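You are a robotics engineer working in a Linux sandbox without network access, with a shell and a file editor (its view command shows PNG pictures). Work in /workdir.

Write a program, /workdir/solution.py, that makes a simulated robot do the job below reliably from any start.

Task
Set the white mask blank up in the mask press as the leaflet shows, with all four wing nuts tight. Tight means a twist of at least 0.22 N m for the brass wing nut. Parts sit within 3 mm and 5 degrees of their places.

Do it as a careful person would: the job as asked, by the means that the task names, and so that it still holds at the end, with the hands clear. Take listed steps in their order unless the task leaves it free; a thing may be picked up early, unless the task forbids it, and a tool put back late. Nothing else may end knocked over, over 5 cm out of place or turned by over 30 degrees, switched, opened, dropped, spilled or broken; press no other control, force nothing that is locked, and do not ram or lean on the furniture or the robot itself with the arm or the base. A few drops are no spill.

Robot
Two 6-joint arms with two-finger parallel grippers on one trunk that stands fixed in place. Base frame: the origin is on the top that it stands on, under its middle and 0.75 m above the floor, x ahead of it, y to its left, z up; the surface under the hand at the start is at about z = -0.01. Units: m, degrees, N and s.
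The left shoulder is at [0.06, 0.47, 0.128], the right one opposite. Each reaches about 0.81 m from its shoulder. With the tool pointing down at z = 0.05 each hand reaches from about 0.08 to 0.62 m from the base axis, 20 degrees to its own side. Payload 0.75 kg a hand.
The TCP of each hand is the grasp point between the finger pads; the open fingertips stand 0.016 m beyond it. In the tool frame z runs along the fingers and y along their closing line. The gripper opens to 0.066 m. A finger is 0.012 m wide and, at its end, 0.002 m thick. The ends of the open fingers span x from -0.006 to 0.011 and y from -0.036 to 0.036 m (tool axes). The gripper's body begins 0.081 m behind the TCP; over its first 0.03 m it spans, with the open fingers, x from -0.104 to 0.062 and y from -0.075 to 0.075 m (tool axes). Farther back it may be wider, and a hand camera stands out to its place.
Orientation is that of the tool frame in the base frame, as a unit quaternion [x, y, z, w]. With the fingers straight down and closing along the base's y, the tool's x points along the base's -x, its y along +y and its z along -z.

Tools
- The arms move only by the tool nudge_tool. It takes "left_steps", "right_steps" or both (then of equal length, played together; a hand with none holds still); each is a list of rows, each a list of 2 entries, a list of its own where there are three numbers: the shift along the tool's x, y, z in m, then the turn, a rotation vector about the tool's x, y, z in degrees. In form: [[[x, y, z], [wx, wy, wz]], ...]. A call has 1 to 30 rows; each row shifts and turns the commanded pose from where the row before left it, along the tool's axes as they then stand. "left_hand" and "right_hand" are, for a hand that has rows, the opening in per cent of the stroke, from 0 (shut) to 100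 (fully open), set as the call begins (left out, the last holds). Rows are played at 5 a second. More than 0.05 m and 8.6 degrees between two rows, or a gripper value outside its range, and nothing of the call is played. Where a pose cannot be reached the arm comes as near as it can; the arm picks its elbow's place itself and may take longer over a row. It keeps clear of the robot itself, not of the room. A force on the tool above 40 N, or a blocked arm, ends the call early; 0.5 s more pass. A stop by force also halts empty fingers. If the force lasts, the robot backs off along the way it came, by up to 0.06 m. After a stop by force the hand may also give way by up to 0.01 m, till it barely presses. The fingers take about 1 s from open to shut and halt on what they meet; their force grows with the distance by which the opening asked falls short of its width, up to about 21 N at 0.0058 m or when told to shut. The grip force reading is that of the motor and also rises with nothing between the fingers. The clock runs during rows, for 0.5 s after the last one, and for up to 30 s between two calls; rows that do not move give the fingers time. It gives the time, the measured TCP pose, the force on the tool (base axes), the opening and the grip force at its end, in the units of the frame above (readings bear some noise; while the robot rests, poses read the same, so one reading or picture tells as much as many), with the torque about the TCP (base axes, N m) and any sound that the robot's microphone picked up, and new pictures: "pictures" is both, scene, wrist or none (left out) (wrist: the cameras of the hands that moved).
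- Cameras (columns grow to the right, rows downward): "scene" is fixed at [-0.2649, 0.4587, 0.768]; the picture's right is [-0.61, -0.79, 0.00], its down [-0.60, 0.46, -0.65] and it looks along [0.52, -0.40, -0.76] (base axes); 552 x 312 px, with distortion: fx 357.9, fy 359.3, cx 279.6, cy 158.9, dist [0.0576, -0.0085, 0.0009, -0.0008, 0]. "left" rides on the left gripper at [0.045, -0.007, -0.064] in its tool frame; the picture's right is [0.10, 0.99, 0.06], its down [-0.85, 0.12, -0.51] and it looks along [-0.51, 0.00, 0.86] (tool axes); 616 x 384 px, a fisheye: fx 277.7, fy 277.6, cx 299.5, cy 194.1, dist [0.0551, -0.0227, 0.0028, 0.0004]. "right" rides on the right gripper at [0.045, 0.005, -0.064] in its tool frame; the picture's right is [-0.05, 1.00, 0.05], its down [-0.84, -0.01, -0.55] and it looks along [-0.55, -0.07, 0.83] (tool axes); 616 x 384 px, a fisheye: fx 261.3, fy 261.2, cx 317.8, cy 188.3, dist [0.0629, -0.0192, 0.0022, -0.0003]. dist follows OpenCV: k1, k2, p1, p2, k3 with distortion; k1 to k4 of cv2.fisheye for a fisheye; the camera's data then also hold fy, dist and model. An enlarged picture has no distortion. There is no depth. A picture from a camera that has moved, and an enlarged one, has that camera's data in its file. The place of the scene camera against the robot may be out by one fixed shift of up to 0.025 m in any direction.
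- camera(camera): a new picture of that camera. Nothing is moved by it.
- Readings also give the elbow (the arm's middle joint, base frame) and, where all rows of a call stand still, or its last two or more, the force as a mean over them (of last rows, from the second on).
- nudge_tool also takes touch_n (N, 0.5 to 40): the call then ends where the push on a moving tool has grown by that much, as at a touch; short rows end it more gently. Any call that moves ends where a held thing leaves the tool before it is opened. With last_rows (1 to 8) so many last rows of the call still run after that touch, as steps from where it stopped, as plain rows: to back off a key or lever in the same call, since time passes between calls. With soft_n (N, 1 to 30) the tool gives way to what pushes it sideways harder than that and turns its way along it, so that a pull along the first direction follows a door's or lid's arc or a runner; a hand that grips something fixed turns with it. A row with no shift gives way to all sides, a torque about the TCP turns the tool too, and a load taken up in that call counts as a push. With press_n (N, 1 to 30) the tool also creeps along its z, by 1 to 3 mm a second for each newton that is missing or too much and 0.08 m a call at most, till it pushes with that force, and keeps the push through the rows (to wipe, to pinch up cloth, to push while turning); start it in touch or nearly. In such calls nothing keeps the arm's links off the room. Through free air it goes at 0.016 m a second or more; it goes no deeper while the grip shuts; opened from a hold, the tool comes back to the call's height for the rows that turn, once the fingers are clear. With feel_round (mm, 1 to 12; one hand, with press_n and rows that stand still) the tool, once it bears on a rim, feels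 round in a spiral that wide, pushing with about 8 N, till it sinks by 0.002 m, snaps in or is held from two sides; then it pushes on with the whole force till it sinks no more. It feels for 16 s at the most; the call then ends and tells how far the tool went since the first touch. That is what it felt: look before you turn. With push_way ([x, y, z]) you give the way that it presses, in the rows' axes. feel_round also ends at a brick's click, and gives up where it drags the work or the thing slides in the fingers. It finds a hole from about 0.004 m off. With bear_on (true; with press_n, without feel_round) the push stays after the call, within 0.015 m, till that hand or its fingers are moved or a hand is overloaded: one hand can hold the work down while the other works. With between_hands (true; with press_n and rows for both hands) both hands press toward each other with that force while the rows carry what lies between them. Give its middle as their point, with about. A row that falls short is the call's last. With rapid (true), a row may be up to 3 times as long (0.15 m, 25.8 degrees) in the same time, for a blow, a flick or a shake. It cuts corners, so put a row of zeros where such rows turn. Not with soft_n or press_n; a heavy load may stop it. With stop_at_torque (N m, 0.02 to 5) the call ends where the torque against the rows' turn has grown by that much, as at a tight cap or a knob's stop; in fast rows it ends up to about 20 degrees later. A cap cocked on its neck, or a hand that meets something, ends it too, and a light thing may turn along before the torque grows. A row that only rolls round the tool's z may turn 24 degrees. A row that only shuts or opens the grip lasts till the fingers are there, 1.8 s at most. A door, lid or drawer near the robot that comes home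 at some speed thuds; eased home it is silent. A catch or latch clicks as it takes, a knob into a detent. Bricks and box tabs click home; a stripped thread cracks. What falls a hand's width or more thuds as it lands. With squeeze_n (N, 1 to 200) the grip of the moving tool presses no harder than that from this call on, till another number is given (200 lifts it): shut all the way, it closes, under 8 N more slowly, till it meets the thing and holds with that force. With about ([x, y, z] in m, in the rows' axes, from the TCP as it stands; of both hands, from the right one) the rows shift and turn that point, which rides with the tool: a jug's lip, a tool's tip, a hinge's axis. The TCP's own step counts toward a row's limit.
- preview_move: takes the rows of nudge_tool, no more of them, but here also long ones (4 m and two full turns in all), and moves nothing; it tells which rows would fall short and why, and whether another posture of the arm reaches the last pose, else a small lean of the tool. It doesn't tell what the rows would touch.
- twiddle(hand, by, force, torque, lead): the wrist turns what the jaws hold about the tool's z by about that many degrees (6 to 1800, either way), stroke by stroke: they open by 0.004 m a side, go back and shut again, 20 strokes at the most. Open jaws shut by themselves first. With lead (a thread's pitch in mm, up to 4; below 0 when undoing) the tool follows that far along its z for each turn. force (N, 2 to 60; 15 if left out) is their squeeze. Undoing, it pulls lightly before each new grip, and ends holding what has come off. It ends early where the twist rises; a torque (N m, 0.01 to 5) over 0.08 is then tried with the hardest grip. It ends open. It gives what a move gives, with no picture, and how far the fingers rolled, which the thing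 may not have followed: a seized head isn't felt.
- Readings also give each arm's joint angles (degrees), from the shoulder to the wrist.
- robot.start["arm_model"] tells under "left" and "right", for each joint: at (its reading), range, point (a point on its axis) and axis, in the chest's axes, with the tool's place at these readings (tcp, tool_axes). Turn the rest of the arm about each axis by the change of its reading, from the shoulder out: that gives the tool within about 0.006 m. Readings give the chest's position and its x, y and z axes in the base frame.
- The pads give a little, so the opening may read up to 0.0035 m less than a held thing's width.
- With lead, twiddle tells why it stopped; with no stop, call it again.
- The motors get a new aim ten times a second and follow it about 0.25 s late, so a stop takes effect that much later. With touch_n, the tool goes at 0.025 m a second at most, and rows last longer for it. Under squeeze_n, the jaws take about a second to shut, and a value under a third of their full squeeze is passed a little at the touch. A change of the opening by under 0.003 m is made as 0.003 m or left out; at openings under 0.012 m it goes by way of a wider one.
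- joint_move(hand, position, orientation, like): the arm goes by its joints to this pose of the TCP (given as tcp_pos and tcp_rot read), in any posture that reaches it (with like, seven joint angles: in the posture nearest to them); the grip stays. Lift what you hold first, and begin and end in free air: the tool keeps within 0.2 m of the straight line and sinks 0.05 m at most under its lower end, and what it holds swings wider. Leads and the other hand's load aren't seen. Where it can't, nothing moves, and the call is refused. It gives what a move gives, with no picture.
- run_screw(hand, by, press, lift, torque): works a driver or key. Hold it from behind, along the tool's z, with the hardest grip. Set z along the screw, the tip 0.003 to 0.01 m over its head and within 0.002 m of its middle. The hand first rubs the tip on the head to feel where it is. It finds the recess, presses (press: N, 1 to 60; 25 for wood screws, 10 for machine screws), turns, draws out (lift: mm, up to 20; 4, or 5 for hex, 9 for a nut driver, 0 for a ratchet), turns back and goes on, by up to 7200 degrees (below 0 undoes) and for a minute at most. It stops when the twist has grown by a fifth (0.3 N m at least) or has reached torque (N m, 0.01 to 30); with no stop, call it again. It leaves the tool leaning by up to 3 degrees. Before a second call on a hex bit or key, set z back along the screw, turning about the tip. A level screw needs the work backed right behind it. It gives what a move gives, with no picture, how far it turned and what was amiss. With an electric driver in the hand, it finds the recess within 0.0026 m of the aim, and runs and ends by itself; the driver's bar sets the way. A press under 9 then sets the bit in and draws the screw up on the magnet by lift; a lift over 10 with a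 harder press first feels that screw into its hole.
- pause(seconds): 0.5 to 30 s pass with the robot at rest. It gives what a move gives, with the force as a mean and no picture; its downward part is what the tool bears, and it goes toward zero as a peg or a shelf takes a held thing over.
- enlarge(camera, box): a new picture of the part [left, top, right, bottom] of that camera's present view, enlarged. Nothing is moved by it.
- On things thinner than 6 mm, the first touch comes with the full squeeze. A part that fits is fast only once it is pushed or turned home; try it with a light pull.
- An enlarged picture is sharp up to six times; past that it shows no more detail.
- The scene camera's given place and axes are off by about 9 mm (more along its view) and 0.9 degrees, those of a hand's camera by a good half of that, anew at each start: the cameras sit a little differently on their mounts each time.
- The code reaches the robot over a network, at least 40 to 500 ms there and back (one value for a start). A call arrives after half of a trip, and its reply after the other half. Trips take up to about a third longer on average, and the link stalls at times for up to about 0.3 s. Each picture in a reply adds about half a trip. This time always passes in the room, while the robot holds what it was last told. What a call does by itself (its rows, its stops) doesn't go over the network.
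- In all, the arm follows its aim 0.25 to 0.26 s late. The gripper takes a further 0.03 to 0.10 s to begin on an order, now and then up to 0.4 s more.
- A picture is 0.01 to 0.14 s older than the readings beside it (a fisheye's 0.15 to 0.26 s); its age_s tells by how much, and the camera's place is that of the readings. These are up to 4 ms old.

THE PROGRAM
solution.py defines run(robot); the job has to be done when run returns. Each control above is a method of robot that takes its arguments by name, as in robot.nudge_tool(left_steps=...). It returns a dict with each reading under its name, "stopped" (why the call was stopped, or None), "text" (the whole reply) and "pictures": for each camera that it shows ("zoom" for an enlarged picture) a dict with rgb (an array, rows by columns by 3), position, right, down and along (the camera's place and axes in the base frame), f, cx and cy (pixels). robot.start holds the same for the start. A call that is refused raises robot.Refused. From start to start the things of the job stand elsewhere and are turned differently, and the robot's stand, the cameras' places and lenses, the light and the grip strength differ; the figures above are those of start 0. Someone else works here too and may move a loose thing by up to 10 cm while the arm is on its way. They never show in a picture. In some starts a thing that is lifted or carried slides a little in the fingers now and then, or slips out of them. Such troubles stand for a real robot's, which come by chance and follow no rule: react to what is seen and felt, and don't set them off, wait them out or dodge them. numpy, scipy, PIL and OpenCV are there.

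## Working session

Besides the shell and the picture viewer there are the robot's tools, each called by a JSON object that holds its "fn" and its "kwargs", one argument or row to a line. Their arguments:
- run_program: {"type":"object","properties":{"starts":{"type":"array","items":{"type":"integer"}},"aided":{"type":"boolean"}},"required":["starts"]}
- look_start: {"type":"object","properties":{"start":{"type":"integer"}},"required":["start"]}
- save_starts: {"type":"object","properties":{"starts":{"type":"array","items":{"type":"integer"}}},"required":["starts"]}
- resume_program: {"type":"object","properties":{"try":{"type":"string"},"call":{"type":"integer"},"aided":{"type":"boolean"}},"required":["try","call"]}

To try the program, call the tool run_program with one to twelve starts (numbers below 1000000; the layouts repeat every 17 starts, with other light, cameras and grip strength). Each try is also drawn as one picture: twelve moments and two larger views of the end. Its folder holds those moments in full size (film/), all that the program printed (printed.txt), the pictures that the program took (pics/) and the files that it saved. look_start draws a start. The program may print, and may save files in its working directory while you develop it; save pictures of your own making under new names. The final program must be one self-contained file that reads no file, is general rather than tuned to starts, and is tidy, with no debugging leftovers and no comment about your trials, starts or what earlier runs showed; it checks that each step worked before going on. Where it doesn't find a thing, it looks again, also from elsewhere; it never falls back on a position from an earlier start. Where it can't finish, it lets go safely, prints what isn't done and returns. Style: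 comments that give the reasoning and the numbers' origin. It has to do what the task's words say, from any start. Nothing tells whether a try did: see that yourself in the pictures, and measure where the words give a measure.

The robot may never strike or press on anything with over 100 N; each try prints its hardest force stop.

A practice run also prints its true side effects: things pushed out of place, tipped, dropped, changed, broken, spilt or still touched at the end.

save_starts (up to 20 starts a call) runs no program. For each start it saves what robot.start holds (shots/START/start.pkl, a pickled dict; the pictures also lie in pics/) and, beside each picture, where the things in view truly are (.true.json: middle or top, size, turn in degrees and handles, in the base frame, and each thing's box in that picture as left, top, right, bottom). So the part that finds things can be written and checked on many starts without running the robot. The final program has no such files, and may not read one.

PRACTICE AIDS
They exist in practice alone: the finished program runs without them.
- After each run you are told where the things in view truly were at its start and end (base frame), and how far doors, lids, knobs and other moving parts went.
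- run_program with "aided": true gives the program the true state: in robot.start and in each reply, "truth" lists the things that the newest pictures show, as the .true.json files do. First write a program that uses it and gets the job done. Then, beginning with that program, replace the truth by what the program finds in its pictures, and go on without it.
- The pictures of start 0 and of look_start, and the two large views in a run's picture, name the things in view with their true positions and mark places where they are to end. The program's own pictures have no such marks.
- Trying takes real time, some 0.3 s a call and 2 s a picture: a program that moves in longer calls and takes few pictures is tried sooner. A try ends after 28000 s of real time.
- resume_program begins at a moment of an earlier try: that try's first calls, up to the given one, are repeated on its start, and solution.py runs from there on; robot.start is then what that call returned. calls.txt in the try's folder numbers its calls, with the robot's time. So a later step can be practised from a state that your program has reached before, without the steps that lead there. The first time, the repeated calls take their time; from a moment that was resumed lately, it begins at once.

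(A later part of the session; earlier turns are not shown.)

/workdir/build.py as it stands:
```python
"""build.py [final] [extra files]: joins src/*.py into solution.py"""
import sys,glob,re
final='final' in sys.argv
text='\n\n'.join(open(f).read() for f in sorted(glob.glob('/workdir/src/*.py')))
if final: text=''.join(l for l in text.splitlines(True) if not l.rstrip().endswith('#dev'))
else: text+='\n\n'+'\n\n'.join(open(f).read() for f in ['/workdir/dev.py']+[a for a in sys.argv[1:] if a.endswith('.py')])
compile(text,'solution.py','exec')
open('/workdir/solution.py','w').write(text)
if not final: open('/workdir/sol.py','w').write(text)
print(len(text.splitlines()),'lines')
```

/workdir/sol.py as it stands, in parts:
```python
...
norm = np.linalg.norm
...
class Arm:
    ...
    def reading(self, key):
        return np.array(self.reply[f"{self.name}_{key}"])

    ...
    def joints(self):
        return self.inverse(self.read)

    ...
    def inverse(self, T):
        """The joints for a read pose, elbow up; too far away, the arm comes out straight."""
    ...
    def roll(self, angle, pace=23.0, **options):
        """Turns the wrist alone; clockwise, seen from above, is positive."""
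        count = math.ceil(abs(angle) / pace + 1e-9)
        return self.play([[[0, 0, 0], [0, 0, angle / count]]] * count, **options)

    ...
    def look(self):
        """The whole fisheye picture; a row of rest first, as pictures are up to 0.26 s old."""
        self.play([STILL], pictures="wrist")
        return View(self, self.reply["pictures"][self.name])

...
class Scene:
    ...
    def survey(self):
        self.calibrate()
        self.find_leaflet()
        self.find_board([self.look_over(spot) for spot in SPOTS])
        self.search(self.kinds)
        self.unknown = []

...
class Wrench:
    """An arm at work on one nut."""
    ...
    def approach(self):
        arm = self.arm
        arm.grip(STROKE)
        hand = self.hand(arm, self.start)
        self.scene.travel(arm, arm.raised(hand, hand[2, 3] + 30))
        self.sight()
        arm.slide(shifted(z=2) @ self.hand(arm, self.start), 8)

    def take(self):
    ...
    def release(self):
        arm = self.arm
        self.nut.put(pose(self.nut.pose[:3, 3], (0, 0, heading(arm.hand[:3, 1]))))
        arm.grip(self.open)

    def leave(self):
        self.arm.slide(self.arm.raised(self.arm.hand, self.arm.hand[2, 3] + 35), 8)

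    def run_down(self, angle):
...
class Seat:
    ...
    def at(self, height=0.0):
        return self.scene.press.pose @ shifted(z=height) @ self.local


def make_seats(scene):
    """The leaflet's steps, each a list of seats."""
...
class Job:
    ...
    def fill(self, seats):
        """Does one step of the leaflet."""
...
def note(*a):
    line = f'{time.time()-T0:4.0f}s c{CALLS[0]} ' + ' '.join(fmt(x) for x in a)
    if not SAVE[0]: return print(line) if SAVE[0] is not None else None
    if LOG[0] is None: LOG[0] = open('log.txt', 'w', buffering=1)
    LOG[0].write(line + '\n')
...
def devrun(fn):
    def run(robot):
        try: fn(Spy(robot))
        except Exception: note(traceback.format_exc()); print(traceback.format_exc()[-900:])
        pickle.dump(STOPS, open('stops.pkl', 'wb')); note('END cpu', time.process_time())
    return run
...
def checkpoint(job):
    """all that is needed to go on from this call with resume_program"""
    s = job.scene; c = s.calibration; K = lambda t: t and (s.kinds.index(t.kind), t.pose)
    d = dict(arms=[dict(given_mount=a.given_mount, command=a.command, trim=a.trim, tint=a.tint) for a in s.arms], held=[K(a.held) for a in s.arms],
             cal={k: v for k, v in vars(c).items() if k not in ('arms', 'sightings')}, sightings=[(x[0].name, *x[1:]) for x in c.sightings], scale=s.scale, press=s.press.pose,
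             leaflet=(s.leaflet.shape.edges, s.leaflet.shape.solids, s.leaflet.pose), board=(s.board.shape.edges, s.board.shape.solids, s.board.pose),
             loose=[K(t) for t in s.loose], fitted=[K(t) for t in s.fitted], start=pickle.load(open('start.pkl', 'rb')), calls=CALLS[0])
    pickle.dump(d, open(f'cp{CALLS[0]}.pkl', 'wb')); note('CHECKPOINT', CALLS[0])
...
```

```bash
cd /workdir && cat dev.py off.py sum.sh; for f in exp/x4.py exp/x5.py exp/x6.py exp/x7.py exp/plans.py; do echo "### $f"; cat $f; done
```

```text
# ---- development aids (never in the final file) ----
import pickle, time, os, traceback
np.set_printoptions(precision=2, suppress=True, linewidth=220)
STOPS = []; NV = [0]; T0 = time.time(); LOG = [None]; TRUTH = {}; SAVE = [True]; CALLS = [0]
def fmt(a):
    if isinstance(a, float): return f'{a:.2f}'
    if isinstance(a, (list, tuple)): return '[' + ' '.join(fmt(x) for x in a) + ']'
    return str(a)
def note(*a):
    line = f'{time.time()-T0:4.0f}s c{CALLS[0]} ' + ' '.join(fmt(x) for x in a)
    if not SAVE[0]: return print(line) if SAVE[0] is not None else None
    if LOG[0] is None: LOG[0] = open('log.txt', 'w', buffering=1)
    LOG[0].write(line + '\n')
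def ps(T): return f'{T[:3,3].round(1)} yaw {heading(T[:3,0]):.1f} tilt {tilt(T):.1f}'
def overlay(view, shape, T, others=(), im=None, col=(0, 255, 0)):
    im = view.rgb[:, :, ::-1].copy() if im is None else im
    f = view.fingers
    E = showing(shape, T, view.camera[:3, 3], list(others) + ([] if f.shape is shape else [f]))
    for p in view.project(apply(T, E[:, 0])).clip(-999, 1999): cv2.circle(im, tuple(int(x * 16) for x in p), 14, col, -1, cv2.LINE_AA, 4)
    return im
def show(tag, view, shape, fit, others=()):
    note(f'v{view.n} {tag} {view.arm.name[0]} score {fit.score:.2f} n {fit.count}', ps(fit.pose))
    if SAVE[0]: cv2.imwrite(f'o{view.n:03d}_{tag}.jpg', overlay(view, shape, fit.pose, others))
_vinit = View.__init__
def vinit(self, arm, picture):
    _vinit(self, arm, picture); self.n = NV[0]; NV[0] += 1
    if SAVE[0]:
        d = {k: v for k, v in picture.items() if k != 'rgb'}
        d['jpg'] = cv2.imencode('.jpg', picture['rgb'][:, :, ::-1], [cv2.IMWRITE_JPEG_QUALITY, 97, cv2.IMWRITE_JPEG_SAMPLING_FACTOR, cv2.IMWRITE_JPEG_SAMPLING_FACTOR_444])[1]
        pickle.dump((d, arm.name, {k: v for k, v in arm.reply.items() if k != 'pictures'}, arm.offsets, arm.stand, arm.mount), open(f'v{self.n:03d}.pkl', 'wb'))
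View.__init__ = vinit
def report_calibration(scene):
    c = scene.calibration
    for a, x in zip(scene.arms, c.state[:36].reshape(2, 3, 6)): note('CAL', a.name, *x)
    note('CAL scale', f'{c.scale:.4f}', ps(c.press), 'strain', c.strain.round(1))
    if SAVE[0]: pickle.dump((c.state, c.first_guess, c.information, [(s[0].name, *s[1:]) for s in c.sightings]), open('cal.pkl', 'wb'))
class Spy:
    def __init__(s, robot):
        s._r = robot; s.start = robot.start; s.Refused = robot.Refused
        st = dict(robot.start); st['pictures'] = {k: v for k, v in st['pictures'].items() if k != 'scene'}
        pickle.dump(st, open('start.pkl', 'wb'))
    def __getattr__(s, name):
        def call(**k):
            r = getattr(s._r, name)(**k); CALLS[0] += 1
            for t in r.get('truth') or []: TRUTH[t['name'], tuple(t['centre'])] = t
            if 'sound' in r['text'].lower() or 'heard' in r['text'].lower(): note('SOUND', [l for l in r['text'].split('\n') if 'sound' in l.lower() or 'heard' in l.lower()])
            return r
        return call
def devrun(fn):
    def run(robot):
        try: fn(Spy(robot))
        except Exception: note(traceback.format_exc()); print(traceback.format_exc()[-900:])
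        pickle.dump(STOPS, open('stops.pkl', 'wb')); note('END cpu', time.process_time())
    return run
if 'run' in globals(): run = devrun(run)
def compare(scene):
    """found things against the practice truth"""
    names = {'eye block': 'block', 'mask': 'mask blank', 'top mould': 'mould', 'clamp bar': 'bar', 'collar': 'collar', 'wing nut': 'nut'}
    for t in scene.loose:
        c = [x for x in TRUTH.values() if names[t.kind.name] in x['name']]
        if c:
            x = min(c, key=lambda x: norm(np.array(x['centre']) * 1e3 - t.middle))
            note('CMP', t.kind.name, (t.middle - np.array(x['centre']) * 1e3).round(), 'yaw', round(heading(t.pose[:3, 0]) - x['yaw']), 'tilt', round(tilt(t.pose)), x['tilt'])
def checkpoint(job):
    """all that is needed to go on from this call with resume_program"""
    s = job.scene; c = s.calibration; K = lambda t: t and (s.kinds.index(t.kind), t.pose)
    d = dict(arms=[dict(given_mount=a.given_mount, command=a.command, trim=a.trim, tint=a.tint) for a in s.arms], held=[K(a.held) for a in s.arms],
             cal={k: v for k, v in vars(c).items() if k not in ('arms', 'sightings')}, sightings=[(x[0].name, *x[1:]) for x in c.sightings], scale=s.scale, press=s.press.pose,
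             leaflet=(s.leaflet.shape.edges, s.leaflet.shape.solids, s.leaflet.pose), board=(s.board.shape.edges, s.board.shape.solids, s.board.pose),
             loose=[K(t) for t in s.loose], fitted=[K(t) for t in s.fitted], start=pickle.load(open('start.pkl', 'rb')), calls=CALLS[0])
    pickle.dump(d, open(f'cp{CALLS[0]}.pkl', 'wb')); note('CHECKPOINT', CALLS[0])
def restore(robot, path):
    d = pickle.load(open(path, 'rb')); now = robot.start; robot.start = d['start']; job = Job(robot); s = job.scene; c = s.calibration; CALLS[0] = d['calls']
    if SAVE[0]: pickle.dump(d['start'], open('start.pkl', 'wb'))
    s.scale = d['scale']; s.kinds = make_kinds(s.scale); K = lambda x: x and Thing(s.kinds[x[0]].shape, x[1], s.kinds[x[0]])
    for a, x, h in zip(s.arms, d['arms'], d['held']): vars(a).update(x); a.held = K(h)
    vars(c).update(d['cal']); c.sightings = [(s.arms[x[0] == 'right'], *x[1:]) for x in d['sightings']]; c.use(c.state)
    s.press = Thing(press_shape().moved(np.eye(4), s.scale), d['press']); s.unknown = []
    s.leaflet, s.board = (Thing(Shape([d[k][0]], d[k][1]), d[k][2]) for k in ('leaflet', 'board'))
    s.loose, s.fitted = [K(x) for x in d['loose']], [K(x) for x in d['fitted']]
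    if SAVE[0]:
        r = robot.pause(seconds=0.5)
        for a in s.arms: a.reply = r
    return job
"""offline helpers"""
from sol import *
import sol,glob,json,sys
from mont import mont
SAVE[0]=False
class Fake:
    Refused=RuntimeError
    def __init__(s,d): s.start=pickle.load(open(d+'/start.pkl','rb'))
def rundir(k):
    g=sorted(glob.glob(f'/workdir/runs/{k}'));return g[-1]
def scene(d):
    s=Scene(Fake(d));s.d=d
    if os.path.exists(d+'/cal.pkl'):
        st,fg,_,_=pickle.load(open(d+'/cal.pkl','rb'));c=s.calibration;c.first_guess=fg;c.use(st);s.scale=c.scale
        s.press=Thing(press_shape().moved(np.eye(4),s.scale),c.press)
    return s
def view(s,n,cal=True):
    d,name,reply,o,f,m=pickle.load(open(f'{s.d}/v{n:03d}.pkl','rb'));a=s.arms[name=='right'];a.reply=reply
    if cal: a.offsets,a.stand,a.mount=o,f,m
    d['rgb']=cv2.imdecode(d['jpg'],1)[:,:,::-1].copy();v=View(a,d);v.n=n;v.truth=reply.get('truth');return v
def job(k,n=None):
    d=rundir(k);cps=sorted(int(os.path.basename(f)[2:-4]) for f in glob.glob(d+'/cp*.pkl'))
    j=restore(Fake(d),f'{d}/cp{n or cps[-1]}.pkl');s=j.scene;s.d=d;j.steps=make_seats(s)
    for seats in j.steps:
        for x in seats: x.part = next((t for t in s.fitted if norm(t.pose[:2, 3] - x.at()[:2, 3]) < 4 and t.kind is x.kind), None)
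    return j,s
def put_arm(a,hand,opening):
    R=a.forward(a.joints_for(hand));a.reply={f'{a.name}_tcp_pos':R[:3,3]/1000,f'{a.name}_tcp_rot':Rotation.from_matrix(R[:3,:3]).as_quat(),f'{a.name}_width':opening/1000}
#!/bin/bash
for d in runs/$1*; do echo $d; grep "PLAN\|SEATED\|TROUBLE\|SOUND\|END\|Error\|NUT" $d/log.txt | sed 's/ yaw.*\(seat\|RELAY\)/ \1/; s/  */ /g' | cut -c1-130 | uniq -f1 ; done
### exp/x4.py
def steps(j, n=5):
    s = j.scene; j.steps = make_seats(s)
    for seats in j.steps:
        for x in seats: x.part = next((t for t in s.fitted if norm(t.pose[:2, 3] - x.at()[:2, 3]) < 4 and t.kind is x.kind), None)
    for seats in j.steps[:n]: j.fill(seats)
def x4(robot):
    j = Job(robot); j.scene.survey(); checkpoint(j); steps(j)
run = devrun(x4)
### exp/x5.py
def seats_of(j):
    s = j.scene; j.steps = make_seats(s)
    for seats in j.steps:
        for x in seats: x.part = next((t for t in s.fitted if norm(t.pose[:2, 3] - x.at()[:2, 3]) < 4 and t.kind is x.kind), None)
    return j.steps
def nut_truth(arm, seat):
    v = arm.look(); c = [t for t in arm.reply.get('truth', []) if 'nut' in t['name']]
    t = min(c, key=lambda t: norm(np.array(t['centre']) * 1e3 - seat.at()[:3, 3])); return t['centre'], t['yaw'], t['tilt'], t['foot_top_z']
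def state(j, m, tag, truth=True):
    arm, seat = m.arm, m.target.seat
    note('NUT', tag, (inv(seat.at()) @ arm.hand @ arm.held.pose)[:3, 3], 'q6', round(arm.joints[5], 1), 'cmd', round(arm.inverse(arm.command)[5], 1), 'w', arm.opening, 'F', arm.reading('wrist_force'), 'T', arm.reading('wrist_torque'), str(nut_truth(arm, seat)) if truth else '')
def roll(arm, by, step=22.5, **k):
    n = math.ceil(abs(by) / step); ok = arm.play([[[0, 0, 0], [0, 0, by / n]]] * n, **k)
    if not ok: note('STOPPED', arm.reply['stopped'])
    return ok
def x5(robot):
    j = restore(robot, '/workdir/runs/019_start9/cp474.pkl'); s = j.scene; seats = seats_of(j)[5]
    m = plan(s, seats[0].kind, seats); j.pick(m); j.bring(m); arm, seat = m.arm, m.target.seat
    for h in (9, 6, 3.5): arm.slide(j.holding(m, seat.at(h)), 3, free=False)
    state(j, m, 'down'); note('side', arm.side)
    ok = roll(arm, 150 - arm.side * arm.joints[5], stop_at_torque=0.12); state(j, m, 'first')
    for k in range(12):
        if not ok: break
        arm.grip(50); roll(arm, -180); state(j, m, 'back', False); arm.grip(0); state(j, m, 'grip', False)
        ok = roll(arm, 180, stop_at_torque=0.12); state(j, m, 'stroke')
    for k in range(16):
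        roll(arm, 2); state(j, m, 'creep', k % 3 == 0)
    note([t for t in arm.reply['truth'] if 'mask press' in t['name']])
run = devrun(x5)
### exp/x6.py
def seats_of(j):
    s = j.scene; j.steps = make_seats(s)
    for seats in j.steps:
        for x in seats: x.part = next((t for t in s.fitted if norm(t.pose[:2, 3] - x.at()[:2, 3]) < 4 and t.kind is x.kind), None)
    return j.steps
def nut_truth(arm, seat):
    v = arm.look(); c = [t for t in arm.reply.get('truth', []) if 'nut' in t['name']]
    t = min(c, key=lambda t: norm(np.array(t['centre']) * 1e3 - seat.at()[:3, 3])); return t['centre'], t['yaw'], t['tilt'], t['foot_top_z']
def x6(robot):
    j = restore(robot, '/workdir/runs/019_start9/cp474.pkl'); s = j.scene; seats = seats_of(j)[5]
    j.fill(seats)
    for seat in seats:
        w = Wrench(s, seat); note('NUT', w.arm.name, w.end); w.run_down(3.7 * 360); note('NUT truth', str(nut_truth(w.arm, seat)))
    checkpoint(j)
run = devrun(x6)
### exp/x7.py
def seats_of(j):
    s = j.scene; j.steps = make_seats(s)
    for seats in j.steps:
        for x in seats: x.part = next((t for t in s.fitted if norm(t.pose[:2, 3] - x.at()[:2, 3]) < 4 and t.kind is x.kind), None)
    return j.steps
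def nut_truth(arm, seat):
    v = arm.look(); c = [t for t in arm.reply.get('truth', []) if 'nut' in t['name']]
    t = min(c, key=lambda t: norm(np.array(t['centre']) * 1e3 - seat.at()[:3, 3])); return t['centre'], t['yaw'], t['tilt'], t['foot_top_z']
def x7(robot):
    j = restore(robot, '/workdir/runs/022_start9/cp898.pkl'); s = j.scene; seats = seats_of(j)[5]
    ws = [Wrench(s, seats[k]) for k in (0, 3, 1, 2)]
    for rnd, angle in enumerate((180, 135, 135, 135)):
        for k, w in enumerate(ws):
            arm = w.arm; w.approach(); left = angle; out = []; T = 0
            while left > 5 and T < 0.4 + 0.2 * rnd:
                w.take()
                while left > 5 and arm.rolled < w.end and T < 0.4 + 0.2 * rnd:
                    step = 22.5 if rnd == 0 else 15 if T < 0.25 else 6
                    arm.roll(step); left -= step; T = arm.reading('wrist_torque')[2]
                    out.append(f'{angle-left:.0f}:{T:.2f}/{arm.side * (arm.inverse(arm.command)[5] - arm.joints[5]):.1f}')
                    if arm.opening < 33: left = 0; out.append(f'slip {arm.opening}')
                w.release()
            w.leave(); t = nut_truth(arm, w.seat)
            note('NUT', rnd, k, ' '.join(out), t[0][2], t[1], str([(x['centre'], x['yaw']) for x in arm.reply['truth'] if x['name'] == 'mask press']))
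run = devrun(x7)
### exp/plans.py
from off import *
NAMES=('block','blank','mould','bar','collar','nut')
def truth_scene(n,rng=None):
    d=f'/workdir/shots/{n}';s=Scene(Fake(d));T={}
    for f in glob.glob(d+'/pics/*.true.json'):
        for t in json.load(open(f))['things']: T[t['name'],tuple(t['centre'])]=t
    T=list(T.values());p=[t for t in T if t['name']=='mask press'][0];s.scale=p['size'][0]/.2241
    s.press=Thing(press_shape().moved(np.eye(4),s.scale),pose((*np.array(p['centre'][:2])*1e3,p['foot_top_z'][0]*1e3+1.8),(0,0,p['yaw'])))
    b=([t for t in T if 'board' in t['name']]+[dict(size=[.73*s.scale,.245*s.scale],centre=[.315,0],yaw=-90)])[0];h=np.array(b['size'])*500
    s.board=Thing(box((-h[0],-h[1],-BOARD),(h[0],h[1],0)),pose((*np.array(b['centre'][:2])*1e3,s.level),(0,0,b['yaw'])))
    s.kinds=make_kinds(s.scale);s.unknown=[]
    for t in T:
        for k,nm in zip(s.kinds,NAMES):
            if nm in t['name']:
                R=turned(z=t['yaw'])@(turned(y=t['tilt']) if nm=='nut' and t['tilt']<60 or nm in('blank','mould') else turned(x=t['tilt']))
                s.loose.append(Thing(k.shape,shifted(*np.array(t['centre'])*1e3)@R@shifted(*-k.shape.middle),k))
    for x in range(550,700,5):
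        s.leaflet=Thing(leaflet_shape(),pose((x,s.press.pose[1,3]+80,s.level-BOARD)))
        if s.leaflet.gap(s.loose+[s.press])>8: break
    if rng is not None:
        for t in s.loose:
            for _ in range(30):
                a=rng.uniform(0,7);place=t.middle+rng.uniform(20,100)*np.array([np.cos(a),np.sin(a),0])
                P=t.kind.resting(place,s.level-BOARD*(s.off_board(place)>0));P=P[rng.integers(len(P))]
                if t.kind.shape.radius>50: P=pose(P[:3,3],(0,0,heading(t.pose[:3,0])+rng.uniform(-20,20)))
                if Thing(t.shape,P).gap(s.obstacles(t))>3 and place[0]>50: t.put(P);break
    return s
def trial(n,rng=None):
    s=truth_scene(n,rng);out=[];t0=time.process_time();worst=0
    for seats in make_seats(s):
        while seats and any(t.kind is seats[0].kind for t in s.loose):
            t1=time.process_time()
            try: m=plan(s,seats[0].kind,seats)
            except Trouble as e:
                ts=[t for t in s.loose if t.kind is seats[0].kind]
                out.append(f'FAIL[{seats[0].kind.name} '+' '.join(ps(t.pose) for t in ts)+']')
                for t,x in zip(ts,seats): s.loose.remove(t);t.put(x.at());s.fitted.append(t)
                break
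            worst=max(worst,time.process_time()-t1)
            t=m.source.thing;out.append(('' if m.target.seat else '>')+m.arm.name[0]+f'{m.cost:.0f}')
            if len(out)>60: out.append('LOOP');break
            if m.target.seat: s.loose.remove(t);t.put(m.target.seat.at());s.fitted.append(t);seats.remove(m.target.seat)
            elif tilt(m.target.pose)>30: t.put(m.target.pose)
            else: t.put(pose((*m.target.pose[:2,3],m.target.floor),(0,0,heading(m.target.pose[:3,0]))))
        out.append('|')
    print(n,f'{time.process_time()-t0:.0f}s/{worst:.0f}',' '.join(out),flush=True)
if __name__=='__main__':
    SAVE[0]=None
    seed=int(sys.argv[1])
    for n in map(int,sys.argv[2:] or range(17)): trial(n,np.random.default_rng(seed*100+n) if seed else None)
```

```bash
cd /workdir && ls runs | tail -15; ls runs/022_start9 | grep -v "^v[0-9]\|^o[0-9]" | head -30; grep "NUT\|take miss\|nut at" runs/022_start9/log.txt | cut -c1-150 | head -60; tail -5 runs/022_start9/calls.txt | cut -c1-300
```

```text
013_start2
013_start6
014_start12
014_start5
015_start5
016_start5
017_start5
018_start5
018_start9
019_start12
019_start9
020_start9
021_start9
022_start9
023_start9
calls.txt
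cp519.pkl
cp548.pkl
cp583.pkl
cp621.pkl
cp898.pkl
film
film.png
log.txt
pics
printed.txt
solution.py
start.pkl
stops.pkl
 184s c621 NUT right 50
 192s c626   nut at [ 0.34  0.11  0.58  0.01 -0.    0.37]
 194s c630   nut at [ 0.34  0.47  0.27  0.01 -0.    0.3 ]
 194s c630   take miss [ 0.76  1.   -3.12 -0.09  0.26  0.04]
 220s c635 NUT stroke 178.88 36.40 [ 2.5  2.7 -0.9] [0.13 0.28 0.16]
 226s c639   nut at [   0.17    0.6    -0.2     0.01   -0.01 -177.84]
 226s c639   take miss [-0.68  0.23  2.38 -0.19 -0.32  0.39]
 252s c645 NUT stroke 180.37 36.70 [-1.7 -0.7 -0.2] [-0.12 -0.02  0.21]
 257s c649   nut at [   0.1     0.57   -0.65    0.01   -0.01 -176.93]
 257s c649   take miss [-0.97  0.32  0.7  -0.33 -0.11  0.61]
 278s c653 NUT stroke 181.17 36.40 [-3.1 -6.4  0.8] [0.01 0.04 0.14]
 283s c657   nut at [   0.12    0.47   -1.15    0.01   -0.01 -177.09]
 283s c657   take miss [-0.98 -0.22  0.89 -0.43 -0.12  0.91]
 301s c661 NUT stroke 181.30 37.40 [ 0.  -0.2 -0.3] [0.34 0.07 0.15]
 306s c665   nut at [   0.32    0.01   -1.86    0.01   -0.01 -177.42]
 306s c665   take miss [ 0.5   0.17  0.08 -0.09  0.03  1.04]
 323s c668 NUT stroke 179.89 37.40 [-1.9 -3.8  0.4] [0.17 0.08 0.17]
 327s c672   nut at [   0.5     0.06   -2.36    0.01   -0.01 -176.61]
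 327s c672   take miss [-0.3   0.28 -0.1  -0.19 -0.21  1.5 ]
 347s c675 NUT stroke 180.29 37.40 [-0.6 -2.3  0.1] [0.45 0.07 0.14]
 352s c679   nut at [   1.34   -1.05   -3.      0.01   -0.01 -175.94]
 352s c679   take miss [ 0.95 -0.37  0.06 -0.19 -0.21  2.29]
 371s c683 NUT stroke 182.49 38.20 [-0.9 -1.   0.3] [0.03 0.12 0.17]
 376s c687   nut at [   1.44   -0.95   -3.52    0.01   -0.01 -177.85]
 376s c687   take miss [ 0.68 -1.55 -0.38  0.23  0.17  0.13]
 395s c691 NUT stroke 67.61 37.40 [ 0.  -0.1  0.5] [0.03 0.1  0.16]
 399s c694 NUT truth ([0.328, -0.068, 0.115], -148.0, 0, [0.105, 0.125])
 399s c694 NUT left 50
 406s c699   nut at [ 1.26 -0.98 -0.03  0.   -0.    0.04]
 409s c703   nut at [ 1.19 -0.67 -0.1   0.   -0.   -0.04]
 409s c703   take miss [ 1.56  0.75  0.7  -0.25 -0.01 -0.02]
 433s c709 NUT stroke 109.57 36.40 [-3.8  4.  -2.1] [-0.09  0.    0.2 ]
 438s c713   nut at [ 0.99 -1.07 -0.37 -0.01  0.   71.36]
 438s c713   take miss [ 0.27 -0.06  1.02 -0.08 -0.04  0.92]
 461s c716 NUT stroke 179.96 36.40 [-0.4 -0.4 -0.4] [ 0.05 -0.11  0.15]
 466s c720   nut at [ 0.95 -1.09 -0.9  -0.01  0.   71.94]
 466s c720   take miss [ 0.18  0.25  1.8  -0.1  -0.2   1.09]
 489s c723 NUT stroke 180.56 36.40 [-4.7  7.2 -1.9] [-0.07 -0.15  0.15]
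 494s c727   nut at [ 0.92 -1.26 -1.56 -0.01 -0.   71.89]
 494s c727   take miss [ 0.23 -0.55  1.64  0.07 -0.21  1.45]
 517s c730 NUT stroke 180.15 36.40 [-2.2  2.2  0.3] [-0.08 -0.17  0.18]
 522s c734   nut at [ 0.8  -1.03 -2.22 -0.01  0.   72.33]
 522s c734   take miss [ 0.43  0.14  1.88 -0.02 -0.29  1.73]
 543s c737 NUT stroke 180.38 36.40 [ 0.   1.  -0.2] [-0.11 -0.11  0.15]
 547s c741   nut at [ 1.03 -1.17 -2.74 -0.01 -0.   72.76]
 547s c741   take miss [-0.81  0.28  2.19 -0.13 -0.69  1.91]
 566s c745 NUT stroke 182.17 37.80 [-2.2  2.5 -0.1] [-0.13 -0.29  0.18]
 570s c749   nut at [ 0.74 -1.27 -3.16 -0.01  0.   71.06]
 570s c749   take miss [-0.87  0.59 -0.46 -0.18 -0.27  0.62]
 587s c752 NUT stroke 180.21 38.20 [-0.5 -1.4 -0.7] [-0.06 -0.3   0.17]
 591s c756   nut at [ 0.42 -1.46 -3.88 -0.01  0.   71.55]
 591s c756   take miss [-0.56  0.6  -0.77 -0.19 -0.44  1.43]
 607s c759 NUT stroke 139.00 38.20 [-0.3 -0.8  0.7] [ 0.01 -0.28  0.14]
 611s c762 NUT truth ([0.311, 0.082, 0.115], 30.0, 0, [0.105, 0.125])
 611s c762 NUT left 50
 615s c766   nut at [ 0.1  -1.41 -0.2  -0.    0.    0.37]
 617s c770   nut at [ 0.18 -1.81 -0.25  0.   -0.    0.3 ]
 617s c770   take miss [-0.49  1.65  0.89 -0.49  0.14 -0.17]
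 635s c776 NUT stroke 126.81 37.40 [ 0.1 -0.4  0.1] [-0.04 -0.26  0.16]
 639s c780   nut at [ 0.33 -1.78 -0.7  -0.01 -0.   53.86]
894 1110.8 s nudge_tool
895 1112.5 s nudge_tool
896 1113.9 s nudge_tool
897 1115.7 s nudge_tool
898 1116.4 s nudge_tool
```

```bash
cd /workdir && grep "NUT\|STOPPED" runs/021_start9/log.txt | cut -c1-230 | tail -32
```

```text
 223s c538 NUT back [-1.84 -0.   -4.05] q6 28.90 cmd 29.90 w 49.70 F [ 0.8  2.  -2.6] T [-0.1   0.04 -0.12] 
 228s c539 NUT grip [-1.35  0.31 -4.05] q6 29.50 cmd 29.90 w 36.00 F [ 1.4 -3.3  0.5] T [ 0.17 -0.01  0.03] 
 244s c541 NUT stroke [-2.51 -0.63 -4.83] q6 -149.70 cmd -150.10 w 35.60 F [-0.6  0.7 -0.5] T [ 0.36 -0.23  0.16] ([0.178, 0.069, 0.115], -125.0, 0, [0.105, 0.125])
 247s c543 NUT back [-1.23 -0.02 -4.95] q6 28.70 cmd 29.90 w 49.70 F [ 0.3 -1.2 -1.6] T [ 0.12 -0.06 -0.14] 
 253s c544 NUT grip [-1.45  0.39 -4.95] q6 29.40 cmd 29.90 w 35.60 F [-1.8  3.   0.2] T [ 0.02 -0.2  -0.08] 
 269s c546 NUT stroke [-2.65 -0.54 -5.43] q6 -149.90 cmd -150.10 w 35.60 F [-1.3  4.9 -1.2] T [ 0.13 -0.32  0.16] ([0.178, 0.069, 0.114], 56.0, 0, [0.104, 0.124])
 273s c548 NUT back [ 0.18  0.56 -4.34] q6 29.10 cmd 29.90 w 49.70 F [ 2.  -5.5  0.6] T [ 0.09  0.06 -0.13] 
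 279s c549 NUT grip [-0.84  1.2  -4.35] q6 29.70 cmd 29.90 w 36.00 F [0.9 0.9 0.7] T [-0.03 -0.11 -0.02] 
 302s c551 NUT stroke [-3.6  -1.31 -5.23] q6 -149.80 cmd -150.10 w 36.00 F [-0.6 -0.9  0.4] T [ 0.3  -0.07  0.2 ] ([0.178, 0.069, 0.113], -123.0, 0, [0.103, 0.124])
 306s c553 NUT back [-1.06  0.14 -5.05] q6 28.60 cmd 29.90 w 50.00 F [ 0.9 -1.3 -2.7] T [ 0.01 -0.08 -0.16] 
 312s c554 NUT grip [-1.35  0.69 -5.06] q6 29.10 cmd 29.90 w 36.00 F [ 1.1 -2.3 -0.4] T [ 0.11 -0.01 -0.18] 
 329s c556 NUT stroke [-2.76 -0.63 -5.23] q6 -149.70 cmd -150.10 w 36.00 F [-1.   2.2 -0.7] T [ 0.16 -0.19  0.14] ([0.178, 0.069, 0.113], 57.0, 0, [0.103, 0.123])
 333s c558 NUT back [-2.13  0.34 -5.16] q6 28.80 cmd 29.90 w 50.00 F [ 0.8 -0.3 -4.5] T [-0.1   0.06 -0.1 ] 
 339s c559 NUT grip [-1.93  0.18 -5.16] q6 29.40 cmd 29.90 w 36.40 F [ 0.7 -2.1  0. ] T [0.1  0.05 0.01] 
 353s c560 STOPPED stopped in row 7 (left hand): the torque grew by the amount asked; the commanded pose is now the measured one
 356s c561 NUT stroke [-2.52 -0.43 -5.85] q6 -107.50 cmd -107.10 w 36.00 F [ 0.6 -2.  -0.6] T [-0.01 -0.03 -0.25] ([0.178, 0.07, 0.112], -78.0, 0, [0.102, 0.122])
 361s c563 NUT creep [-2.53 -0.47 -5.94] q6 -108.50 cmd -109.10 w 36.00 F [ 1.2 -2.5  0.7] T [0.06 0.04 0.21] ([0.178, 0.07, 0.112], -79.0, 0, [0.102, 0.122])
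 363s c564 NUT creep [-2.46 -0.47 -5.94] q6 -110.50 cmd -111.10 w 36.00 F [-0.4 -1.6 -0.5] T [ 0.08 -0.05  0.2 ] 
 365s c565 NUT creep [-2.48 -0.47 -5.94] q6 -112.10 cmd -113.10 w 36.00 F [ 0.1 -1.8 -0.2] T [0.05 0.05 0.23] 
 370s c567 NUT creep [-2.51 -0.46 -5.94] q6 -114.30 cmd -115.10 w 36.00 F [ 0.6 -1.5  0.8] T [0.26 0.   0.28] ([0.178, 0.07, 0.112], -85.0, 0, [0.102, 0.122])
 373s c568 NUT creep [-2.55 -0.49 -5.94] q6 -116.30 cmd -117.10 w 36.00 F [-0.5 -1.9  0.7] T [ 0.19 -0.05  0.2 ] 
 375s c569 NUT creep [-2.58 -0.48 -6.04] q6 -118.50 cmd -119.10 w 36.00 F [-0.4 -2.3 -0.5] T [ 0.27 -0.1   0.19] 
 380s c571 NUT creep [-2.6  -0.47 -6.04] q6 -120.10 cmd -121.10 w 36.00 F [ 0.4 -2.9  0.5] T [ 0.26 -0.03  0.2 ] ([0.178, 0.07, 0.112], -91.0, 0, [0.102, 0.122])
 383s c572 NUT creep [-2.63 -0.45 -6.04] q6 -122.40 cmd -123.10 w 36.00 F [ 0.6 -6.5  2.2] T [ 0.2  -0.05  0.2 ] 
 385s c573 NUT creep [-2.7  -0.44 -6.15] q6 -124.20 cmd -125.10 w 36.00 F [-0.3 -3.   0. ] T [ 0.24 -0.03  0.24] 
 390s c575 NUT creep [-2.68 -0.43 -6.14] q6 -126.20 cmd -127.10 w 36.00 F [ 0.2 -2.   0.6] T [ 0.27 -0.06  0.23] ([0.178, 0.07, 0.112], -97.0, 0, [0.102, 0.122])
 393s c576 NUT creep [-2.71 -0.41 -6.14] q6 -128.30 cmd -129.10 w 36.00 F [-0.7 -2.2  0. ] T [ 0.23 -0.03  0.21] 
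 395s c577 NUT creep [-2.75 -0.43 -6.14] q6 -130.50 cmd -131.10 w 36.00 F [-0.3 -3.4  1.8] T [ 0.22 -0.07  0.21] 
 399s c579 NUT creep [-2.67 -0.43 -6.14] q6 -132.00 cmd -133.10 w 36.00 F [-0.6 -2.6  0.7] T [ 0.25 -0.06  0.21] ([0.178, 0.07, 0.112], -103.0, 0, [0.102, 0.122])
 402s c580 NUT creep [-2.71 -0.45 -6.24] q6 -134.30 cmd -135.10 w 36.00 F [ 2.  -5.3 -0.2] T [ 0.21 -0.11  0.2 ] 
 404s c581 NUT creep [-2.74 -0.43 -6.24] q6 -136.40 cmd -137.10 w 36.00 F [-0.4 -2.6  1. ] T [ 0.29 -0.09  0.19] 
 409s c583 NUT creep [-2.71 -0.38 -6.24] q6 -138.40 cmd -139.10 w 36.00 F [-0.1 -2.8  0.2] T [ 0.24 -0.14  0.2 ] ([0.178, 0.07, 0.112], -109.0, 0, [0.102, 0.122])
```

```bash
cd /workdir && cat > exp/x8.py <<'EOF'
def nut_truth(arm, seat):
    v = arm.look(); c = [t for t in arm.reply.get('truth', []) if 'nut' in t['name']]
    t = min(c, key=lambda t: norm(np.array(t['centre']) * 1e3 - seat.at()[:3, 3])); return t['centre'], t['yaw'], t['tilt'], t['foot_top_z']
def x8(robot):
    j = Job(robot); s = j.scene; s.survey(); checkpoint(j); j.steps = make_seats(s)
    for seats in j.steps: j.fill(seats)
    ws = [Wrench(s, seats[k]) for k in (0, 3, 1, 2)]
    for w in ws:
        note('NUT', w.arm.name, w.end); w.run_down(3.7 * 360); note('NUT truth', str(nut_truth(w.arm, w.seat)))
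    checkpoint(j)
    for rnd, angle in enumerate((180, 135, 135, 135, 135)):
        for k, w in enumerate(ws):
            arm = w.arm; w.approach(); left = angle; out = []; T = 0
            while left > 5 and T < 0.4 + 0.15 * rnd:
                w.take()
                while left > 5 and arm.rolled < w.end and T < 0.4 + 0.15 * rnd:
                    step = 22.5 if rnd == 0 else 15 if T < 0.25 else 6
                    arm.roll(step); left -= step; T = arm.reading('wrist_torque')[2]
                    out.append(f'{angle-left:.0f}:{T:.2f}/{arm.side * (arm.inverse(arm.command)[5] - arm.joints[5]):.1f}/{arm.opening:.1f}')
                    if arm.opening < 33: left = 0; out.append(f'slip {arm.opening}')
                w.release()
            w.leave(); t = nut_truth(arm, w.seat)
            note('NUT R', rnd, k, ' '.join(out), t[0][2], t[1], str([(x['centre'], x['yaw']) for x in arm.reply['truth'] if x['name'] == 'mask press']))
run = devrun(x8)
EOF
python3 build.py exp/x8.py
```

```text
1909 lines
```

{"fn": "run_program", "kwargs": {
  "starts": [26,29],
  "aided": true
}}

```text
start 26: the program ran to its end; ended at 2076 s after 1405 calls; force stops 0; side effects: none; picture: runs/024_start26/film.png
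truly, at the start (base frame, m): mask press middle [0.253, 0.0, 0.062], turned -84.0 degrees; red eye block middle [0.245, 0.196, 0.033], turned -100.0 degrees; red eye block middle [0.257, 0.411, 0.024], turned 161.0 degrees; white mask blank middle [0.326, 0.23, 0.03], turned 93.0 degrees; wooden top mould middle [0.306, -0.254, 0.042], turned -84.0 degrees; blue clamp bar middle [0.216, -0.28, 0.013], turned -162.0 degrees; blue clamp bar middle [0.126, -0.29, 0.011], turned -159.0 degrees; black collar middle [0.126, 0.273, 0.004], turned 96.0 degrees; black collar middle [0.198, 0.285, 0.013], turned -54.0 degrees; black collar middle [0.122, 0.351, 0.004], turned 130.0 degrees; black collar middle [0.358, 0.405, 0.004], turned 126.0 degrees; brass wing nut middle [0.231, 0.256, 0.018], turned -168.0 degrees; brass wing nut middle [0.249, 0.321, 0.018], turned 86.0 degrees; brass wing nut middle [0.192, 0.404, 0.009], turned -102.0 degrees; brass wing nut middle [0.126, -0.15, 0.009], turned 160.0 degrees; press project board middle [0.268, -0.003, 0.003], turned -90.0 degrees
truly, at the end (base frame, m): mask press middle [0.254, 0.002, 0.062], turned -82.0 degrees; red eye block middle [0.245, 0.038, 0.052], turned -92.0 degrees; red eye block middle [0.255, -0.035, 0.052], turned 109.0 degrees; wooden top mould middle [0.254, 0.002, 0.069], turned -82.0 degrees; blue clamp bar middle [0.265, -0.072, 0.088], turned -82.0 degrees; blue clamp bar middle [0.244, 0.077, 0.088], turned -82.0 degrees; black collar middle [0.31, 0.086, 0.099], turned 50.0 degrees; black collar middle [0.332, -0.063, 0.099], turned -40.0 degrees; black collar middle [0.177, 0.067, 0.099], turned 166.0 degrees; brass wing nut middle [0.176, 0.067, 0.114], turned 131.0 degrees; brass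 wing nut middle [0.31, 0.086, 0.114], turned -47.0 degrees; brass wing nut middle [0.331, -0.063, 0.114], turned 109.0 degrees; brass wing nut middle [0.198, -0.082, 0.114], turned 107.0 degrees; press project board middle [0.269, -0.003, 0.003], turned -90.0 degrees; press leaflet middle [0.549, 0.071, 0.132], turned -91.0 degrees; purple ribbon reel middle [0.093, -0.744, 0.007], turned -90.0 degrees
   !! stop None ["left hand out of reach, approached as far as the arm can: row 4 (row 4: the arm would meet the robot's body; short by 0.004 m and 0.0 degrees)"]
   !! stop None ["left hand out of reach, approached as far as the arm can: row 2 (row 2: the arm would meet the robot's body; short by 0.004 m and 0.0 degrees)"]
   !! stop None ["left hand out of reach, approached as far as the arm can: row 4 (row 4: the arm would meet the robot's body; short by 0.003 m and 0.0 degrees)"]
   !! stop stopped in row 1 (right hand): the held thing left the tool; the commanded pose is now the measured one []
   !! stop stopped in row 1 (right hand): the held thing left the tool; the commanded pose is now the measured one []

start 29: the program ran to its end; ended at 1282 s after 1093 calls; force stops 0; side effects: none; picture: runs/024_start29/film.png
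truly, at the start (base frame, m): mask press middle [0.308, -0.017, 0.061], turned -97.0 degrees; red eye block middle [0.238, 0.179, 0.03], turned 57.0 degrees; red eye block middle [0.304, 0.157, 0.03], turned -20.0 degrees; white mask blank middle [0.479, 0.316, 0.022], turned -171.0 degrees; wooden top mould middle [0.362, -0.325, 0.036], turned -102.0 degrees; blue clamp bar middle [0.266, -0.265, 0.009], turned -174.0 degrees; blue clamp bar middle [0.197, -0.274, 0.009], turned 177.0 degrees; black collar middle [0.479, 0.221, 0.0], turned 172.0 degrees; black collar middle [0.209, 0.398, 0.0], turned 58.0 degrees; black collar middle [0.323, 0.372, 0.008], turned 175.0 degrees; black collar middle [0.277, 0.251, 0.008], turned -174.0 degrees; brass wing nut middle [0.287, 0.361, 0.014], turned -49.0 degrees; brass wing nut middle [0.345, 0.24, 0.014], turned 22.0 degrees; brass wing nut middle [0.199, 0.278, 0.005], turned -95.0 degrees; brass wing nut middle [0.26, -0.157, 0.014], turned 30.0 degrees; press project board middle [0.326, -0.004, -0.001], turned -93.0 degrees
truly, at the end (base frame, m): mask press middle [0.425, -0.174, 0.059], turned -88.0 degrees; red eye block middle [0.422, -0.212, 0.048], turned -77.0 degrees; red eye block middle [0.419, -0.135, 0.049], turned 81.0 degrees; wooden top mould middle [0.425, -0.173, 0.066], turned -88.0 degrees; blue clamp bar middle [0.423, -0.095, 0.087], turned 92.0 degrees; blue clamp bar middle [0.429, -0.252, 0.087], turned -88.0 degrees; black collar middle [0.499, -0.251, 0.096], turned 117.0 degrees; black collar middle [0.358, -0.256, 0.1], turned -92.0 degrees; black collar middle [0.494, -0.092, 0.096], turned -10.0 degrees; black collar middle [0.353, -0.098, 0.099], turned 41.0 degrees; brass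 wing nut middle [0.494, -0.092, 0.119], turned 92.0 degrees; brass wing nut middle [0.314, -0.156, 0.011], turned -123.0 degrees; brass wing nut middle [0.525, -0.108, 0.002], turned -93.0 degrees; brass wing nut middle [0.501, -0.25, 0.118], turned -21.0 degrees; press project board middle [0.328, -0.006, -0.001], turned -93.0 degrees; press leaflet middle [0.637, 0.016, 0.127], turned -93.0 degrees
   !! stop stopped in row 3 (right hand): the held thing left the tool; the commanded pose is now the measured one []
Traceback (most recent call last):
  File "solution.py", line 1850, in run
    try: fn(Spy(robot))
         ~~^^^^^^^^^^^^
  File "solution.py", line 1891, in x8
    for seats in j.steps: j.fill(seats)
                          ~~~~~~^^^^^^^
  File "solution.py", line 1788, in fill
    move = plan(scene, kind, empty)
  File "solution.py", line 1490, in plan
    raise Trouble(f"no {kind.name} can be reached")
<run_path>.Trouble: no wing nut can be reached
```

```bash
cd /workdir; grep "NUT R\|SOUND\|TROUBLE\|END" runs/024_start26/log.txt | cut -c1-420
```

```text
 577s c552 TROUBLE the left arm was stopped
 584s c563 TROUBLE the left arm was stopped
 591s c573 TROUBLE the left arm was stopped
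1649s c904 NUT R 0 0 22:0.19/0.6/38.0 45:0.17/0.9/38.0 68:0.18/1.0/38.0 90:0.20/0.7/38.0 112:0.16/0.8/38.0 135:0.14/0.7/38.0 158:0.18/0.7/38.0 180:0.15/0.8/38.0 0.11 34.00 [([0.252, 0.001, 0.062], -84.0)]
1719s c931 NUT R 0 1 22:0.15/0.7/38.0 45:0.17/0.8/38.0 68:0.18/0.4/38.0 90:0.18/0.8/38.0 112:0.16/0.5/38.0 135:0.12/0.8/38.0 158:0.12/0.5/38.0 180:0.18/0.8/38.0 0.11 31.00 [([0.252, 0.001, 0.062], -84.0)]
1798s c963 NUT R 0 2 22:0.19/0.9/37.6 45:0.18/0.8/37.6 68:0.19/1.1/37.6 90:0.17/1.1/37.6 112:0.19/0.6/37.6 135:0.18/1.0/37.6 158:0.13/0.8/37.6 180:0.14/1.0/37.6 0.11 -149.00 [([0.252, 0.001, 0.062], -84.0)]
1872s c990 NUT R 0 3 22:0.16/0.9/38.0 45:0.10/0.8/38.0 68:0.14/0.6/38.0 90:0.13/1.1/38.0 112:0.16/1.2/38.0 135:0.15/0.9/38.0 158:0.13/0.7/38.0 180:0.14/0.6/38.0 0.11 32.00 [([0.252, 0.001, 0.062], -84.0)]
1951s c1020 NUT R 1 0 15:0.16/1.0/37.8 30:0.14/0.7/37.8 45:0.18/0.7/37.8 60:0.17/0.9/37.8 75:0.20/0.6/37.8 90:0.19/0.7/37.8 105:0.17/0.4/37.6 120:0.18/0.7/37.6 135:0.15/0.5/37.8 0.11 -99.00 [([0.252, 0.001, 0.062], -84.0)]
2029s c1048 NUT R 1 1 15:0.17/0.5/37.6 30:0.19/0.4/37.6 45:0.18/0.6/37.6 60:0.20/0.6/37.4 75:0.19/0.6/37.4 90:0.15/0.7/37.4 105:0.22/0.7/37.4 120:0.19/0.7/37.4 135:0.19/0.4/37.4 0.11 -104.00 [([0.252, 0.001, 0.062], -84.0)]
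2113s c1081 NUT R 1 2 15:0.18/1.1/37.6 30:0.15/0.4/37.6 45:0.17/0.8/37.6 60:0.13/0.7/37.6 75:0.13/0.4/37.2 90:0.16/0.7/36.8 105:0.20/0.9/36.6 120:0.19/0.6/36.6 135:0.20/0.4/36.4 0.11 78.00 [([0.252, 0.001, 0.062], -84.0)]
2190s c1109 NUT R 1 3 15:0.16/0.4/38.0 30:0.12/0.5/38.0 45:0.16/0.3/38.0 60:0.17/0.2/38.0 75:0.16/0.6/38.0 90:0.20/0.9/38.0 105:0.13/0.3/38.0 120:0.20/0.8/38.0 135:0.23/0.8/38.0 0.11 -102.00 [([0.252, 0.001, 0.062], -84.0)]
2268s c1133 NUT R 2 0 15:0.14/0.8/37.8 30:0.15/0.7/37.6 45:0.19/0.7/37.6 60:0.13/0.6/37.6 75:0.17/0.6/37.6 90:0.19/0.4/37.6 105:0.20/0.6/37.6 120:0.16/0.4/37.6 135:0.20/0.6/37.6 0.11 126.00 [([0.252, 0.001, 0.062], -84.0)]
2353s c1155 NUT R 2 1 15:0.17/0.5/38.0 30:0.19/0.7/38.0 45:0.21/0.6/38.0 60:0.20/0.4/38.0 75:0.15/0.5/38.0 90:0.17/0.3/38.0 105:0.19/0.3/38.0 120:0.18/0.6/38.0 135:0.18/0.6/38.0 0.11 122.00 [([0.252, 0.001, 0.062], -84.0)]
2469s c1185 NUT R 2 2 15:0.19/0.7/37.6 30:0.16/0.6/37.6 45:0.15/0.8/37.6 60:0.22/0.7/37.6 75:0.19/0.7/37.6 90:0.21/0.8/37.6 105:0.24/1.0/37.6 120:0.29/0.9/37.6 126:0.36/0.7/37.6 132:0.39/0.8/37.6 0.11 -53.00 [([0.252, 0.001, 0.062], -84.0)]
2583s c1216 NUT R 2 3 15:0.25/0.7/38.0 21:0.20/0.5/38.0 36:0.19/0.7/38.0 51:0.21/0.8/38.0 66:0.24/0.5/38.0 81:0.21/1.0/38.0 96:0.24/0.7/38.0 111:0.28/1.1/38.0 117:0.26/0.7/38.0 123:0.30/0.3/38.0 129:0.40/0.6/38.0 135:0.44/1.1/38.0 0.11 124.00 [([0.252, 0.001, 0.062], -84.0)]
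2704s c1250 NUT R 3 0 15:0.39/1.0/37.6 21:0.45/1.0/37.6 27:0.54/0.9/37.6 33:0.42/0.8/36.4 39:0.56/1.3/38.0 45:0.57/1.1/37.8 51:0.36/0.9/37.2 57:-0.18/-0.2/32.8 slip 32.800000000000004 0.11 100.00 [([0.253, 0.002, 0.062], -84.0)]
2795s c1272 NUT R 3 1 15:0.29/0.9/38.0 21:0.44/1.0/38.0 27:0.54/1.1/38.0 33:0.61/1.3/38.0 39:0.58/1.1/38.0 45:0.48/1.0/37.8 51:0.28/0.3/36.8 57:0.16/0.3/35.8 72:0.00/-0.2/14.6 slip 14.6 0.11 119.00 [([0.253, 0.004, 0.062], -84.0)]
2867s c1296 NUT R 3 2 15:0.52/1.4/38.0 21:0.64/1.2/38.0 27:0.60/1.3/37.8 33:0.45/0.7/37.6 39:0.23/0.6/36.6 54:-0.03/-0.1/15.6 slip 15.6 0.11 -52.00 [([0.253, 0.004, 0.062], -84.0)]
2935s c1317 NUT R 3 3 15:0.59/1.0/38.0 21:0.53/1.1/37.8 27:0.43/1.1/37.6 33:0.32/0.5/36.6 39:-0.04/0.2/34.8 54:0.27/0.6/14.8 slip 14.8 0.11 137.00 [([0.254, 0.003, 0.062], -84.0)]
2986s c1334 NUT R 4 0 15:0.40/1.3/36.0 21:0.28/0.7/35.4 27:0.04/0.1/27.0 slip 27.0 0.11 107.00 [([0.254, 0.004, 0.062], -83.0)]
3068s c1359 NUT R 4 1 15:0.39/1.0/37.6 21:0.46/0.9/37.6 27:0.37/0.9/36.8 33:0.50/1.0/36.4 39:0.39/0.8/36.0 45:0.28/0.2/35.2 51:0.19/0.5/34.0 66:-0.03/-0.1/16.8 slip 16.8 0.11 107.00 [([0.253, 0.001, 0.062], -82.0)]
3128s c1383 NUT R 4 2 15:0.57/1.5/38.0 21:0.68/1.3/38.0 27:0.59/1.3/37.8 33:0.46/1.0/37.6 39:0.21/0.7/36.2 54:0.17/0.6/15.6 slip 15.6 0.11 -48.00 [([0.254, 0.002, 0.062], -82.0)]
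3207s c1405 NUT R 4 3 15:0.46/0.7/37.8 21:0.52/1.0/37.8 27:0.60/0.9/37.8 33:0.63/1.1/37.8 39:0.46/0.5/37.6 45:0.31/0.4/37.2 51:0.15/0.2/35.6 66:0.18/0.5/15.4 slip 15.4 0.11 131.00 [([0.254, 0.002, 0.062], -82.0)]
3207s c1405 END cpu 32.77
```

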